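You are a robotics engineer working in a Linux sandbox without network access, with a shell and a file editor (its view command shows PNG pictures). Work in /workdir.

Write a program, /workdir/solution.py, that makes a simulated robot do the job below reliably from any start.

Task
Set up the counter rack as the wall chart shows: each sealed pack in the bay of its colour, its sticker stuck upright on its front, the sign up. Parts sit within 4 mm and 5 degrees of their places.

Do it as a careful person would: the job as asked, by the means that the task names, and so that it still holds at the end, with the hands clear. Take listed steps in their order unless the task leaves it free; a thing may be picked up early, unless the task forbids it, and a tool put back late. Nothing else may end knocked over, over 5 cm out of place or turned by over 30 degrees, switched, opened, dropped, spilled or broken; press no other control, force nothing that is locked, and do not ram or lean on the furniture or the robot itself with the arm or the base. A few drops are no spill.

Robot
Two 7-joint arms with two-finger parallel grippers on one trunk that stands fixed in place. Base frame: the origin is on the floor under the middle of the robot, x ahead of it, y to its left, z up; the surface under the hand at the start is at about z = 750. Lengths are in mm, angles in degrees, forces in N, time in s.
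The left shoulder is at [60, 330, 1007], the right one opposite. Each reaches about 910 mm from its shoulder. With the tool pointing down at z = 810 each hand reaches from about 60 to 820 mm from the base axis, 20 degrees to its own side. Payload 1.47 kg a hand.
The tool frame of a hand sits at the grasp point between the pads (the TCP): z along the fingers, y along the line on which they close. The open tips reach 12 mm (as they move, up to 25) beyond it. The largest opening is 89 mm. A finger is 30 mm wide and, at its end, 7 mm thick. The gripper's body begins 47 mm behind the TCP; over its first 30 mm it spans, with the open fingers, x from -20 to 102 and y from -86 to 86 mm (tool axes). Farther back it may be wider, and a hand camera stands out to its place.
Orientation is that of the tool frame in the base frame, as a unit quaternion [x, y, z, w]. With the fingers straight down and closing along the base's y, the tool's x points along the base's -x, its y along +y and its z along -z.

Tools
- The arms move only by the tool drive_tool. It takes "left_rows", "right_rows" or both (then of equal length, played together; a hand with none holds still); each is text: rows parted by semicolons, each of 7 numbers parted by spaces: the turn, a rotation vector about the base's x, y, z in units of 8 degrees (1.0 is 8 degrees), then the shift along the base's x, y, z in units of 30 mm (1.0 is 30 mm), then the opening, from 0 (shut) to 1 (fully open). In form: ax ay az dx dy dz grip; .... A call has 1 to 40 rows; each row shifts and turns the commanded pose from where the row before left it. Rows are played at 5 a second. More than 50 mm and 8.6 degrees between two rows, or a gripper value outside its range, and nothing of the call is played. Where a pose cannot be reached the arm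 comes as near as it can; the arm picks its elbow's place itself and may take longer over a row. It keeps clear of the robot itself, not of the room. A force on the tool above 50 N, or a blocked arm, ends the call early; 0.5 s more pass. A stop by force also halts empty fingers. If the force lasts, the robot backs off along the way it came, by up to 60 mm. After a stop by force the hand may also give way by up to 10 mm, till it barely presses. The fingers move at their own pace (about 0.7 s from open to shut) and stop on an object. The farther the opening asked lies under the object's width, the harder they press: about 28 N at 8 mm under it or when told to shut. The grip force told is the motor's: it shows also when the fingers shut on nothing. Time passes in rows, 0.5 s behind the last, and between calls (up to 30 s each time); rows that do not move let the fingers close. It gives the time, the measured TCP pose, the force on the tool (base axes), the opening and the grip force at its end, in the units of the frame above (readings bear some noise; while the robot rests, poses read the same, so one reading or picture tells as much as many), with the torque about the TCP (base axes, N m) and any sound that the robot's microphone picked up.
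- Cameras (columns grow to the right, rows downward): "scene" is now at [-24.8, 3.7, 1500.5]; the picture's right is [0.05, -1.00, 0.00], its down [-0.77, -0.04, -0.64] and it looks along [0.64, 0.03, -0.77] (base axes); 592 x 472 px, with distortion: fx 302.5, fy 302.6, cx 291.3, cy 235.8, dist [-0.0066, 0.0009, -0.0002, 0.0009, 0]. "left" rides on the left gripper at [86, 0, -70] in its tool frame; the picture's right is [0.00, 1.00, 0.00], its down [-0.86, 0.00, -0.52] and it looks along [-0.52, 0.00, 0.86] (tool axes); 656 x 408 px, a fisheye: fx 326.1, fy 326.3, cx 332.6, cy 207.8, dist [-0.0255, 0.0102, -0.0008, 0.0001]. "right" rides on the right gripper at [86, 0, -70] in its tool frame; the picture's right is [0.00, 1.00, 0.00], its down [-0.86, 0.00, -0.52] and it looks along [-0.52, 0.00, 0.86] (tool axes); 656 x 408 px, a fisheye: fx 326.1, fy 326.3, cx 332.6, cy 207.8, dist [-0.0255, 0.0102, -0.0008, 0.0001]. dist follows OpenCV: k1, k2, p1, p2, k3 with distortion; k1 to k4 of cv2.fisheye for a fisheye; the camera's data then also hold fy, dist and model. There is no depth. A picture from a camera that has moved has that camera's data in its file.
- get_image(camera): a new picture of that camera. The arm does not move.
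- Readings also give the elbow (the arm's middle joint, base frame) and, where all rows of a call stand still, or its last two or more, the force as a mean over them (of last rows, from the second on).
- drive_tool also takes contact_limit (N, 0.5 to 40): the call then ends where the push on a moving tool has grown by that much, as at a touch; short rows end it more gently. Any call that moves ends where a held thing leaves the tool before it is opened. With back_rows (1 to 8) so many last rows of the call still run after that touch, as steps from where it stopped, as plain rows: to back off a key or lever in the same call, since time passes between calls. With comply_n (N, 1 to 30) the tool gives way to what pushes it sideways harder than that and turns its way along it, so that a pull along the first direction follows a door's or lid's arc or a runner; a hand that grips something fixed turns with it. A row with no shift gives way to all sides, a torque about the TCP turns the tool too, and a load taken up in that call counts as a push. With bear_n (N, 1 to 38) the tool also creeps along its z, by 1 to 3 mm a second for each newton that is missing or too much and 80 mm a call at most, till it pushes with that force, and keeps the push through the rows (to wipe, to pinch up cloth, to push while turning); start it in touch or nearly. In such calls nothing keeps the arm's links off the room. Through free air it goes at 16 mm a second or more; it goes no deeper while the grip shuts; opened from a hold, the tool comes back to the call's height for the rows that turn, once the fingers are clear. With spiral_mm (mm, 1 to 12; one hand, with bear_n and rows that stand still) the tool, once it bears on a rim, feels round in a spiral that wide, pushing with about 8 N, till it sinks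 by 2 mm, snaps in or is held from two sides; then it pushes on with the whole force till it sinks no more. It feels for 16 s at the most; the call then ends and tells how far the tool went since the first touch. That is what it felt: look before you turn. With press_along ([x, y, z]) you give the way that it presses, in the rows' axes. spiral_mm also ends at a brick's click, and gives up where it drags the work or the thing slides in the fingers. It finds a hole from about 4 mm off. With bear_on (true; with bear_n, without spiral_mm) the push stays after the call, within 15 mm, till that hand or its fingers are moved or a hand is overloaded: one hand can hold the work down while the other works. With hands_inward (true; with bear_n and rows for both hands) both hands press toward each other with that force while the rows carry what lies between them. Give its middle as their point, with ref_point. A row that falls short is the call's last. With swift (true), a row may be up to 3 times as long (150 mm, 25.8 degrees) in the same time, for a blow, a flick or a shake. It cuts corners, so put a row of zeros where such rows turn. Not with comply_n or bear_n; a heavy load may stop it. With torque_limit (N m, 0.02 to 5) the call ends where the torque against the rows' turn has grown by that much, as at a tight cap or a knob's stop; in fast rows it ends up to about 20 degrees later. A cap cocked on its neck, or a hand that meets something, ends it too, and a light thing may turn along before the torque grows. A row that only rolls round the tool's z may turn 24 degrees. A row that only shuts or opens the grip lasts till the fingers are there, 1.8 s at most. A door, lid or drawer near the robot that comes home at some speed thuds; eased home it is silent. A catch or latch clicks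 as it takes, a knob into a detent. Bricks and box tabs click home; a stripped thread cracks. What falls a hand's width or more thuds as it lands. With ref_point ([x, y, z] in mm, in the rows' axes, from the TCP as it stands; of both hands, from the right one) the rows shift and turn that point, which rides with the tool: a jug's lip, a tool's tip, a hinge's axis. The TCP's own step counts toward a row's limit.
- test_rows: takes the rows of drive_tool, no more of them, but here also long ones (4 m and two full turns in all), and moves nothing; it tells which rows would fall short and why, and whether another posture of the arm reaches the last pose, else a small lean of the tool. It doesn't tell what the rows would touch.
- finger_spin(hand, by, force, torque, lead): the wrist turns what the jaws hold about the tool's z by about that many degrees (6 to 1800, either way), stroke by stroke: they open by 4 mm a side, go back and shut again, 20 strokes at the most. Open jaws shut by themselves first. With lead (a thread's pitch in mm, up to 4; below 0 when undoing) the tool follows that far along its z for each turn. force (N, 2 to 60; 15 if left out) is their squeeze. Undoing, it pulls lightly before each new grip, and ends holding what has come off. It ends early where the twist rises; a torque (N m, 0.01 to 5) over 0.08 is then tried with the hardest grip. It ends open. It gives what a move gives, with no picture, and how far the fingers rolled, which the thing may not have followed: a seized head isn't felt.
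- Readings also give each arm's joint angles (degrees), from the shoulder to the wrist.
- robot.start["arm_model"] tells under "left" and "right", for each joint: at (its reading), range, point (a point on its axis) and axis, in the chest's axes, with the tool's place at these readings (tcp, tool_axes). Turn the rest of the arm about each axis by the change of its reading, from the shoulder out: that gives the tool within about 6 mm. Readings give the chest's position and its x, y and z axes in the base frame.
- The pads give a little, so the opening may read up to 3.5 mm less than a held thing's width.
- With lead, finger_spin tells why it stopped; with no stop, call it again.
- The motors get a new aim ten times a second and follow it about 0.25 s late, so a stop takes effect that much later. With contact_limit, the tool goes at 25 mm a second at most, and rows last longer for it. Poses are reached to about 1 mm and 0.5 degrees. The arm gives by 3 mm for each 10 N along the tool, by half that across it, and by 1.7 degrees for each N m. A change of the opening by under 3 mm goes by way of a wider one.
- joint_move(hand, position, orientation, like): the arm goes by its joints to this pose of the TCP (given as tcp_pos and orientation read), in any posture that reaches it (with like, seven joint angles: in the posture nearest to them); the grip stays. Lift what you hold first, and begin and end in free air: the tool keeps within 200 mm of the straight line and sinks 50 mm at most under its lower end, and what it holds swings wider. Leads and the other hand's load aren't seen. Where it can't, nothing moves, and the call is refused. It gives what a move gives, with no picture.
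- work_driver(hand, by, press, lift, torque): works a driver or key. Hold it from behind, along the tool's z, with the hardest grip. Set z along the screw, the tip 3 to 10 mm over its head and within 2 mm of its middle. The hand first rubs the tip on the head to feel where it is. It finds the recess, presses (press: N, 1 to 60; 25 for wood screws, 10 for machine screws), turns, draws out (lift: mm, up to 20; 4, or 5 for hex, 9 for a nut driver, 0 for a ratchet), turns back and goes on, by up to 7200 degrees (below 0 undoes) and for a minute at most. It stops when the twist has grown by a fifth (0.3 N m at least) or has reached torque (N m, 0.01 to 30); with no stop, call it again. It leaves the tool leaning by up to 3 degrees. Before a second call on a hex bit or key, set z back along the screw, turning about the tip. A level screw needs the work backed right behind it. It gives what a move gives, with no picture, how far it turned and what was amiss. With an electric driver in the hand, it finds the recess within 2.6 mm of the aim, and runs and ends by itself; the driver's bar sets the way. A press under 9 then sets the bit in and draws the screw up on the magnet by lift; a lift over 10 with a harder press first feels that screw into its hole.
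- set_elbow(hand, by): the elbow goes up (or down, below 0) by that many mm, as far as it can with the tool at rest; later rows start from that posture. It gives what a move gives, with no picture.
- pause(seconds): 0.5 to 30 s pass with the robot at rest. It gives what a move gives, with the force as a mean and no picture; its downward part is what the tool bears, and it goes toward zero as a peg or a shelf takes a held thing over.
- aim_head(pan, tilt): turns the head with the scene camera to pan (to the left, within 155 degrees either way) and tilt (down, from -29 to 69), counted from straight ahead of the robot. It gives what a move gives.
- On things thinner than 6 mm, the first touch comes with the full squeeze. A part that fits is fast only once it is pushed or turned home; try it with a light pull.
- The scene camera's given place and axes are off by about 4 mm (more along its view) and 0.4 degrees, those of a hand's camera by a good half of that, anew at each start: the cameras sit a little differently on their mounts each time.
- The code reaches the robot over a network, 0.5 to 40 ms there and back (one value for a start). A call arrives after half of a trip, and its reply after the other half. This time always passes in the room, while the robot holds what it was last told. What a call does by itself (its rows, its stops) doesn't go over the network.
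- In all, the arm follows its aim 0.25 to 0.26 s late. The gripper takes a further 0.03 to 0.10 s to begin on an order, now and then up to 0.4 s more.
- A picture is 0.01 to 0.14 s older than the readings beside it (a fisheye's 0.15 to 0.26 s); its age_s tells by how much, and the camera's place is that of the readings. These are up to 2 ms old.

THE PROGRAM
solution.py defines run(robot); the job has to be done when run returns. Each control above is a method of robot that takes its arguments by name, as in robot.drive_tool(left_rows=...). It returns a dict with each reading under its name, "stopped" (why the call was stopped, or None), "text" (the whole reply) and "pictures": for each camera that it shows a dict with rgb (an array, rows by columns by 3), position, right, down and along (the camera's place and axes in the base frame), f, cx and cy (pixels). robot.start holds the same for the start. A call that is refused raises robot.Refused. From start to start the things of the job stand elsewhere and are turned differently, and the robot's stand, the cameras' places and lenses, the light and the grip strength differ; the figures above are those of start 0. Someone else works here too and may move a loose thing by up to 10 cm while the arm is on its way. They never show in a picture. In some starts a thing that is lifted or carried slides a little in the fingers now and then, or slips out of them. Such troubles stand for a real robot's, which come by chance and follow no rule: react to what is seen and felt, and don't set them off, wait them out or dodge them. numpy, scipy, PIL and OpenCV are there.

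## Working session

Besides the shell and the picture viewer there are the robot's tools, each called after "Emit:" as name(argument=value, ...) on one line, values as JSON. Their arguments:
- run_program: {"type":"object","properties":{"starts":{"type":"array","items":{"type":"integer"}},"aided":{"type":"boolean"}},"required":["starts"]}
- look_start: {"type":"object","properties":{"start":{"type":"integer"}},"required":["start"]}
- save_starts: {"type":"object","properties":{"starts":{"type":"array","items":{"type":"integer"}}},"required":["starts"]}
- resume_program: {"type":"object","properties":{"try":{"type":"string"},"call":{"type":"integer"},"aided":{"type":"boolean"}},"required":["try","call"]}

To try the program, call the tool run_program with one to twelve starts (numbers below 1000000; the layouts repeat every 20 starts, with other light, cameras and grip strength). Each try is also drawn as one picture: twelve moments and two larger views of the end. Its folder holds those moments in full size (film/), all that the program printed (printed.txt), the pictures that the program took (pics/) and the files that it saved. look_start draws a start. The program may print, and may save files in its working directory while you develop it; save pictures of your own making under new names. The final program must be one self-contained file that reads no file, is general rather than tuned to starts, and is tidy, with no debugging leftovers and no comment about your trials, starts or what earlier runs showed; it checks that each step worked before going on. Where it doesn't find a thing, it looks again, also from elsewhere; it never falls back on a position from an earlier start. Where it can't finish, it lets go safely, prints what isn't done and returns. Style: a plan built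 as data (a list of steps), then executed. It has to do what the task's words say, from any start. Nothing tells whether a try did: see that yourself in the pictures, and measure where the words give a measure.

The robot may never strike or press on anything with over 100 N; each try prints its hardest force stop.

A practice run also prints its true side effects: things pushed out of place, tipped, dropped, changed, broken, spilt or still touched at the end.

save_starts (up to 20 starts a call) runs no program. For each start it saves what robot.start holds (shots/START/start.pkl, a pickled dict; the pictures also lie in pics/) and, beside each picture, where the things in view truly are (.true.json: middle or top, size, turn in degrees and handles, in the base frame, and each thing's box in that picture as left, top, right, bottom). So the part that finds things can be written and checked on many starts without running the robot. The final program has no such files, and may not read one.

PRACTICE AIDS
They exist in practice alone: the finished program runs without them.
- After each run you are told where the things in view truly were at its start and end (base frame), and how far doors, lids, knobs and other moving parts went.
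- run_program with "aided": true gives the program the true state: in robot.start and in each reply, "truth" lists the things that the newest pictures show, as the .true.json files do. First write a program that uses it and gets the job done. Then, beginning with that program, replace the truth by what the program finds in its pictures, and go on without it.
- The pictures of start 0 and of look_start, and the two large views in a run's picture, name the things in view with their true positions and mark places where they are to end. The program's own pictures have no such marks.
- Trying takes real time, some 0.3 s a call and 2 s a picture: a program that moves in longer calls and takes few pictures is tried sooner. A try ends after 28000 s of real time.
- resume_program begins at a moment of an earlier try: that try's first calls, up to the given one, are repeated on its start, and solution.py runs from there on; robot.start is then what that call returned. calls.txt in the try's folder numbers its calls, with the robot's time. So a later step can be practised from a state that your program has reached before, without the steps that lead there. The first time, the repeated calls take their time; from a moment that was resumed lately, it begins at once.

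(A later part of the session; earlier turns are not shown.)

```bash
cd /workdir; cut -c1-200 runs/026_start0/log.txt | sed -n '151,172p;262,340p'; cat runs/026_start0/printed.txt | tail -30 | cut -c1-220
```

```text
  #159 drive r carry_out/stick [578 189 870] F [-0.3, 0.0, -0.2] w 0.5  
  #160 drive l carry_out/stick [544 240 849] F [-0.1, -1.3, 0.4] w 0.0  
  #161 drive l carry_out/stick [559 222 836] F [-0.3, -0.2, 0.3] w 0.0  
  #162 drive l carry_out/stick/press [562 222 834] F [-0.8, -0.6, 1.6] w 0.0  
  #163 drive r carry_out/stick/grip [578 189 870] F [0.0, 1.1, -0.3] w 8.1  
  #164 drive r carry_out/stick [587 188 891] F [0.0, -0.4, -0.5] w 8.1  
  #165 drive r carry_out/stick [578 168 946] F [-0.1, 0.1, -0.2] w 8.1  
  #166 drive l carry_out/stick [566 218 848] F [0.7, 0.3, 0.0] w 0.0  
  #167 drive l carry_out/stick/press [569 219 846] F [0.1, -0.9, 0.0] w 0.0  
  #168 drive l carry_out/stick [573 218 861] F [0.1, -0.5, 0.5] w 0.0  
  #169 drive l carry_out/stick/press [577 218 859] F [-0.2, -0.1, -0.2] w 0.0  
  #170 drive l carry_out/stick [517 319 887] F [-0.1, -0.1, -0.1] w 0.0  
  #172 pic l carry_out/stick/look
E sits tart sticker True fit 1.00 off [-1.1  1.   0. ] [-0.   0.   0.3] err [-0.8  0.1  0.3] y-0.1 t60/60 target-true [ 0.2 -0.9  0.3] y-0.2 t60/60
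E >> stick on the pillow sticker
  #174 drive l stick/go [516 237 887] F [0.2, 0.2, -0.1] w 0.0  
  #175 drive r find_on_liner/go [ 578  167 1026] F [-0.2, 0.6, -0.5] w 39.7  
  #176 joint r find_on_liner/go/swing [ 571 -242 1025] F [-0.2, 0.0, 0.8] w 39.7  [ -10   -1   20  111   -1   58 -174]
  #177 drive r find_on_liner/go [ 570 -241  915] F [0.1, -0.4, 0.2] w 39.7  
  #179 pic r find_on_liner/look
E track sticker stand True fit 1.00 moved [0.4 0. ] err [-0.2 -1.   0. ] y-0.2 t0/0
E liner pillow sticker fit 1.00 err [-0.6 -0.4  0.1] y-0.2 t60/60
  #267 drive l carry_out/stick [512  76 889] F [0.4, -0.2, -0.7] w 0.0  
  #269 pic l carry_out/stick/look
E sits matcha sticker True fit 1.00 off [0.1 0.8 0. ] [ 0.  -0.  -0.2] err [-0.7  0.4  1.5] y-0.4 t60/60 target-true [-0.8 -0.4  1.5] y-0.4 t60/60
E >> stand the left post
E plan ('post', 'left', [0], 25)
  #271 drive r park/go [ 331 -562 1080] F [-0.3, 0.7, 0.2] w 7.9  
  #272 drive l approach/go [ 512   77 1025] F [0.3, -0.2, 0.1] w 31.8  
  #273 joint l install/approach/go/swing [ 438  122 1025] F [0.9, -0.1, 1.7] w 31.8  [  18  -19   -7  137   50   59 -100]
  #274 drive l approach/go [438 122 850] F [0.9, 0.4, 0.3] w 31.8  
  #276 pic l install/approach/look
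E track post True fit 0.90 moved [2.4 0.1] err [ 0.7 -0.7  0. ] y46.1 t0/90
  #278 drive l install/pick_up [439 125 840] F [-0.6, -0.2, 0.5] w 31.8  
  #279 drive l install/pick_up/feel [440 124 780] F [0.2, 0.1, -0.8] w 31.8  
  #280 drive l install/pick_up/grip [440 124 780] F [0.3, 0.0, 0.3] w 13.9  
  #281 drive l carry_out/install [ 650  226 1045] F [0.0, -0.7, -0.9] w 13.9  
  #282 drive r watch/go [ 332 -559 1186] F [-0.3, -0.2, -0.1] w 88.5  
  #283 joint r install/watch/go/swing [ 509  164 1187] F [0.7, -0.1, 0.1] w 88.5  [  49   19    7   68  -26   66 -135]
  #284 drive r watch/go [508 162 998] F [-1.7, 0.0, 0.8] w 88.5  
  #286 pic l insert/measure/look
  #288 pic r insert/measure/look
E track rack True fit 0.56 moved [1.4 0.2] err [-0.1 -2.7  0. ] y-0.2 t0/0
E refit post fit 0.76 moved [-7.5 -0.   0.4] [ 0.2 -0.4 -0. ] err [-7.6  0.4 -0. ] y17.0 t90/180 was [-0.1  0.4 -0.5] y89.0 t90/180
  #289 drive l install/insert/feel [647 225 966] F [-1.4, -0.2, -0.2] w 13.9  
  #291 pic l insert/measure/look
  #293 pic r insert/measure/look
E track rack True fit 0.73 moved [0.2 0. ] err [-0.3 -2.6  0. ] y-0.1 t0/0
E refit post fit 0.54 moved [-8.5  0.1 -0.2] [ 0.1  0.3 -0. ] err [-16.3   0.2  -0.1] y-14.4 t90/180 was [-7.8  0.1  0.2] y-33.3 t90/180
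  #294 drive l install/insert/feel [648 226 922] F [1.9, -0.6, -0.6] w 13.9  
  #295 drive l install/let_go/grip [647 226 921] F [-0.4, 0.7, 0.3] w 30.1  
  #296 drive l install/let_go [649 265 961] F [-0.6, -0.4, 0.6] w 30.1  
  #298 pic l carry_out/install/look
  #300 pic r carry_out/install/look
E sits post True fit 0.54 off [ 0.2  2.6 -0.1] [ 0.4 -0.1  0.2] err [0.2 0.4 0.3] y-65.9 t90/180 target-true [ 0.  -2.2  0.4] y-88.0 t90/180
E >> stand the right post
E plan None
  #302 drive r drag_free/go [497  16 860] F [0.1, 0.0, 0.8] w 0.0  
  #303 drive r approach/drag_free/feel [497  16 792] F [0.6, 1.6, 1.2] w 0.0  
  #304 drive r approach/drag_free/press [497  16 788] F [-0.3, 0.9, 2.7] w 0.0  
  #305 drive r approach/drag_free/press [462  35 788] F [1.3, -0.3, 3.5] w 0.0  
  #306 drive r approach/drag_free [462  37 857] F [-0.5, 0.4, 0.0] w 0.0  
E plan ('post', 'right', [1], 25)
  #308 drive l park/go [ 329  562 1079] F [0.0, 0.1, -0.5] w 30.1  
  #310 drive r approach/go [453 -31 850] F [-0.1, -0.2, 0.5] w 32.0  
  #312 pic r install/approach/look
E track post True fit 1.00 moved [1.6 4.7] err [1.1 0.6 0. ] y88.0 t0/90
  #314 drive r install/pick_up [449 -30 840] F [-0.8, 0.3, 0.2] w 32.0  
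  #315 drive r install/pick_up/feel [449 -30 780] F [-0.4, -0.2, 0.1] w 32.0  
  #316 drive r install/pick_up/grip [449 -30 780] F [-0.3, 0.1, -0.3] w 13.8  
  #317 drive r carry_out/install [ 640  -59 1044] F [1.0, 0.4, -0.4] w 13.8  
  #318 drive l watch/go [ 333  562 1188] F [-0.8, 0.2, 0.2] w 88.4  
  #319 joint l install/watch/go/swing [ 504    6 1186] F [0.7, 0.0, -0.2] w 88.4  [  36   -9    4  104  -15   53 -152]
  #320 drive l watch/go [505   8 998] F [-0.3, 0.4, 0.0] w 88.4  
  #322 pic r insert/measure/look
  #324 pic l insert/measure/look
E track rack True fit 0.88 moved [0.8 0.3] err [ 0.4 -1.2  0. ] y-0.4 t0/0
E refit post fit 0.77 moved [ 2.  -0.2  0.4] [ 0.1  0.2 -0.2] err [ 3.6 -0.   0.9] y39.5 t90/0 was [1.7 0.2 0.5] y24.5 t90/0
  #325 drive r install/insert/feel [640 -59 961] F [-1.6, -0.7, 0.1] w 13.8  
  #327 pic r insert/measure/look
  #329 pic l insert/measure/look
E track rack True fit 0.74 moved [0.2 0.1] err [ 0.4 -0.9  0. ] y-0.5 t0/0
E refit post fit 0.61 moved [-3.4  0.   0.3] [0.1 0.2 0. ] err [-0.3 -0.6  0.3] y-25.1 t90/0 was [ 3.1 -0.6 -0.1] y-18.5 t90/0
  #330 drive r install/insert/feel [641 -59 913] F [0.7, -0.2, 0.9] w 13.8 STOP stopped in row 14 (right hand): TOUCH 
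  #331 drive r install/let_go/grip [640 -59 913] F [-0.4, 0.5, 0.7] w 30.1  
  #332 drive r install/let_go [639 -97 953] F [0.2, -0.7, -0.1] w 30.1  
  #334 pic r carry_out/install/look
  #336 pic l carry_out/install/look
E sits post True fit 0.55 off [ 0.7  1.9 -0.1] [ 0.6 -0.2 -0.1] err [ 0.7 -0.2  0.5] y-27.1 t90/0 target-true [ 0.  -2.1  0.6] y89.5 t90/0
E >> put up the sign
E plan ('sign', 'right', [0], 25)
  #337 drive l park/go [ 506    9 1057] F [0.3, 0.7, -0.7] w 88.4  
  #338 joint l approach/park/go/swing [ 330  560 1080] F [0.0, -0.5, 0.0] w 88.4  [-55 -25  12 122   5  83 135]
  #340 drive r approach/go [ 508 -213  862] F [-1.0, -0.7, -0.3] w 42.0  
  #342 pic r install/approach/look
E track sign True fit 0.92 moved [1.9 0. ] err [0.8 0.1 0. ] y0.2 t0/0
  #344 drive r install/pick_up [ 509 -210  852] F [-0.3, 0.2, 0.1] w 42.0  
  #345 drive r install/pick_up/feel [ 508 -210  792] F [0.8, 0.5, 0.4] w 42.0  
  #346 drive r install/pick_up/grip [ 508 -210  792] F [0.5, 0.6, 0.0] w 23.3  
  #347 drive r carry_out/install [ 644   62 1000] F [-0.4, 0.1, -1.0] w 23.3  
  #349 drive l watch/go [ 507  128 1074] F [-0.3, 0.4, -0.5] w 88.4  
```

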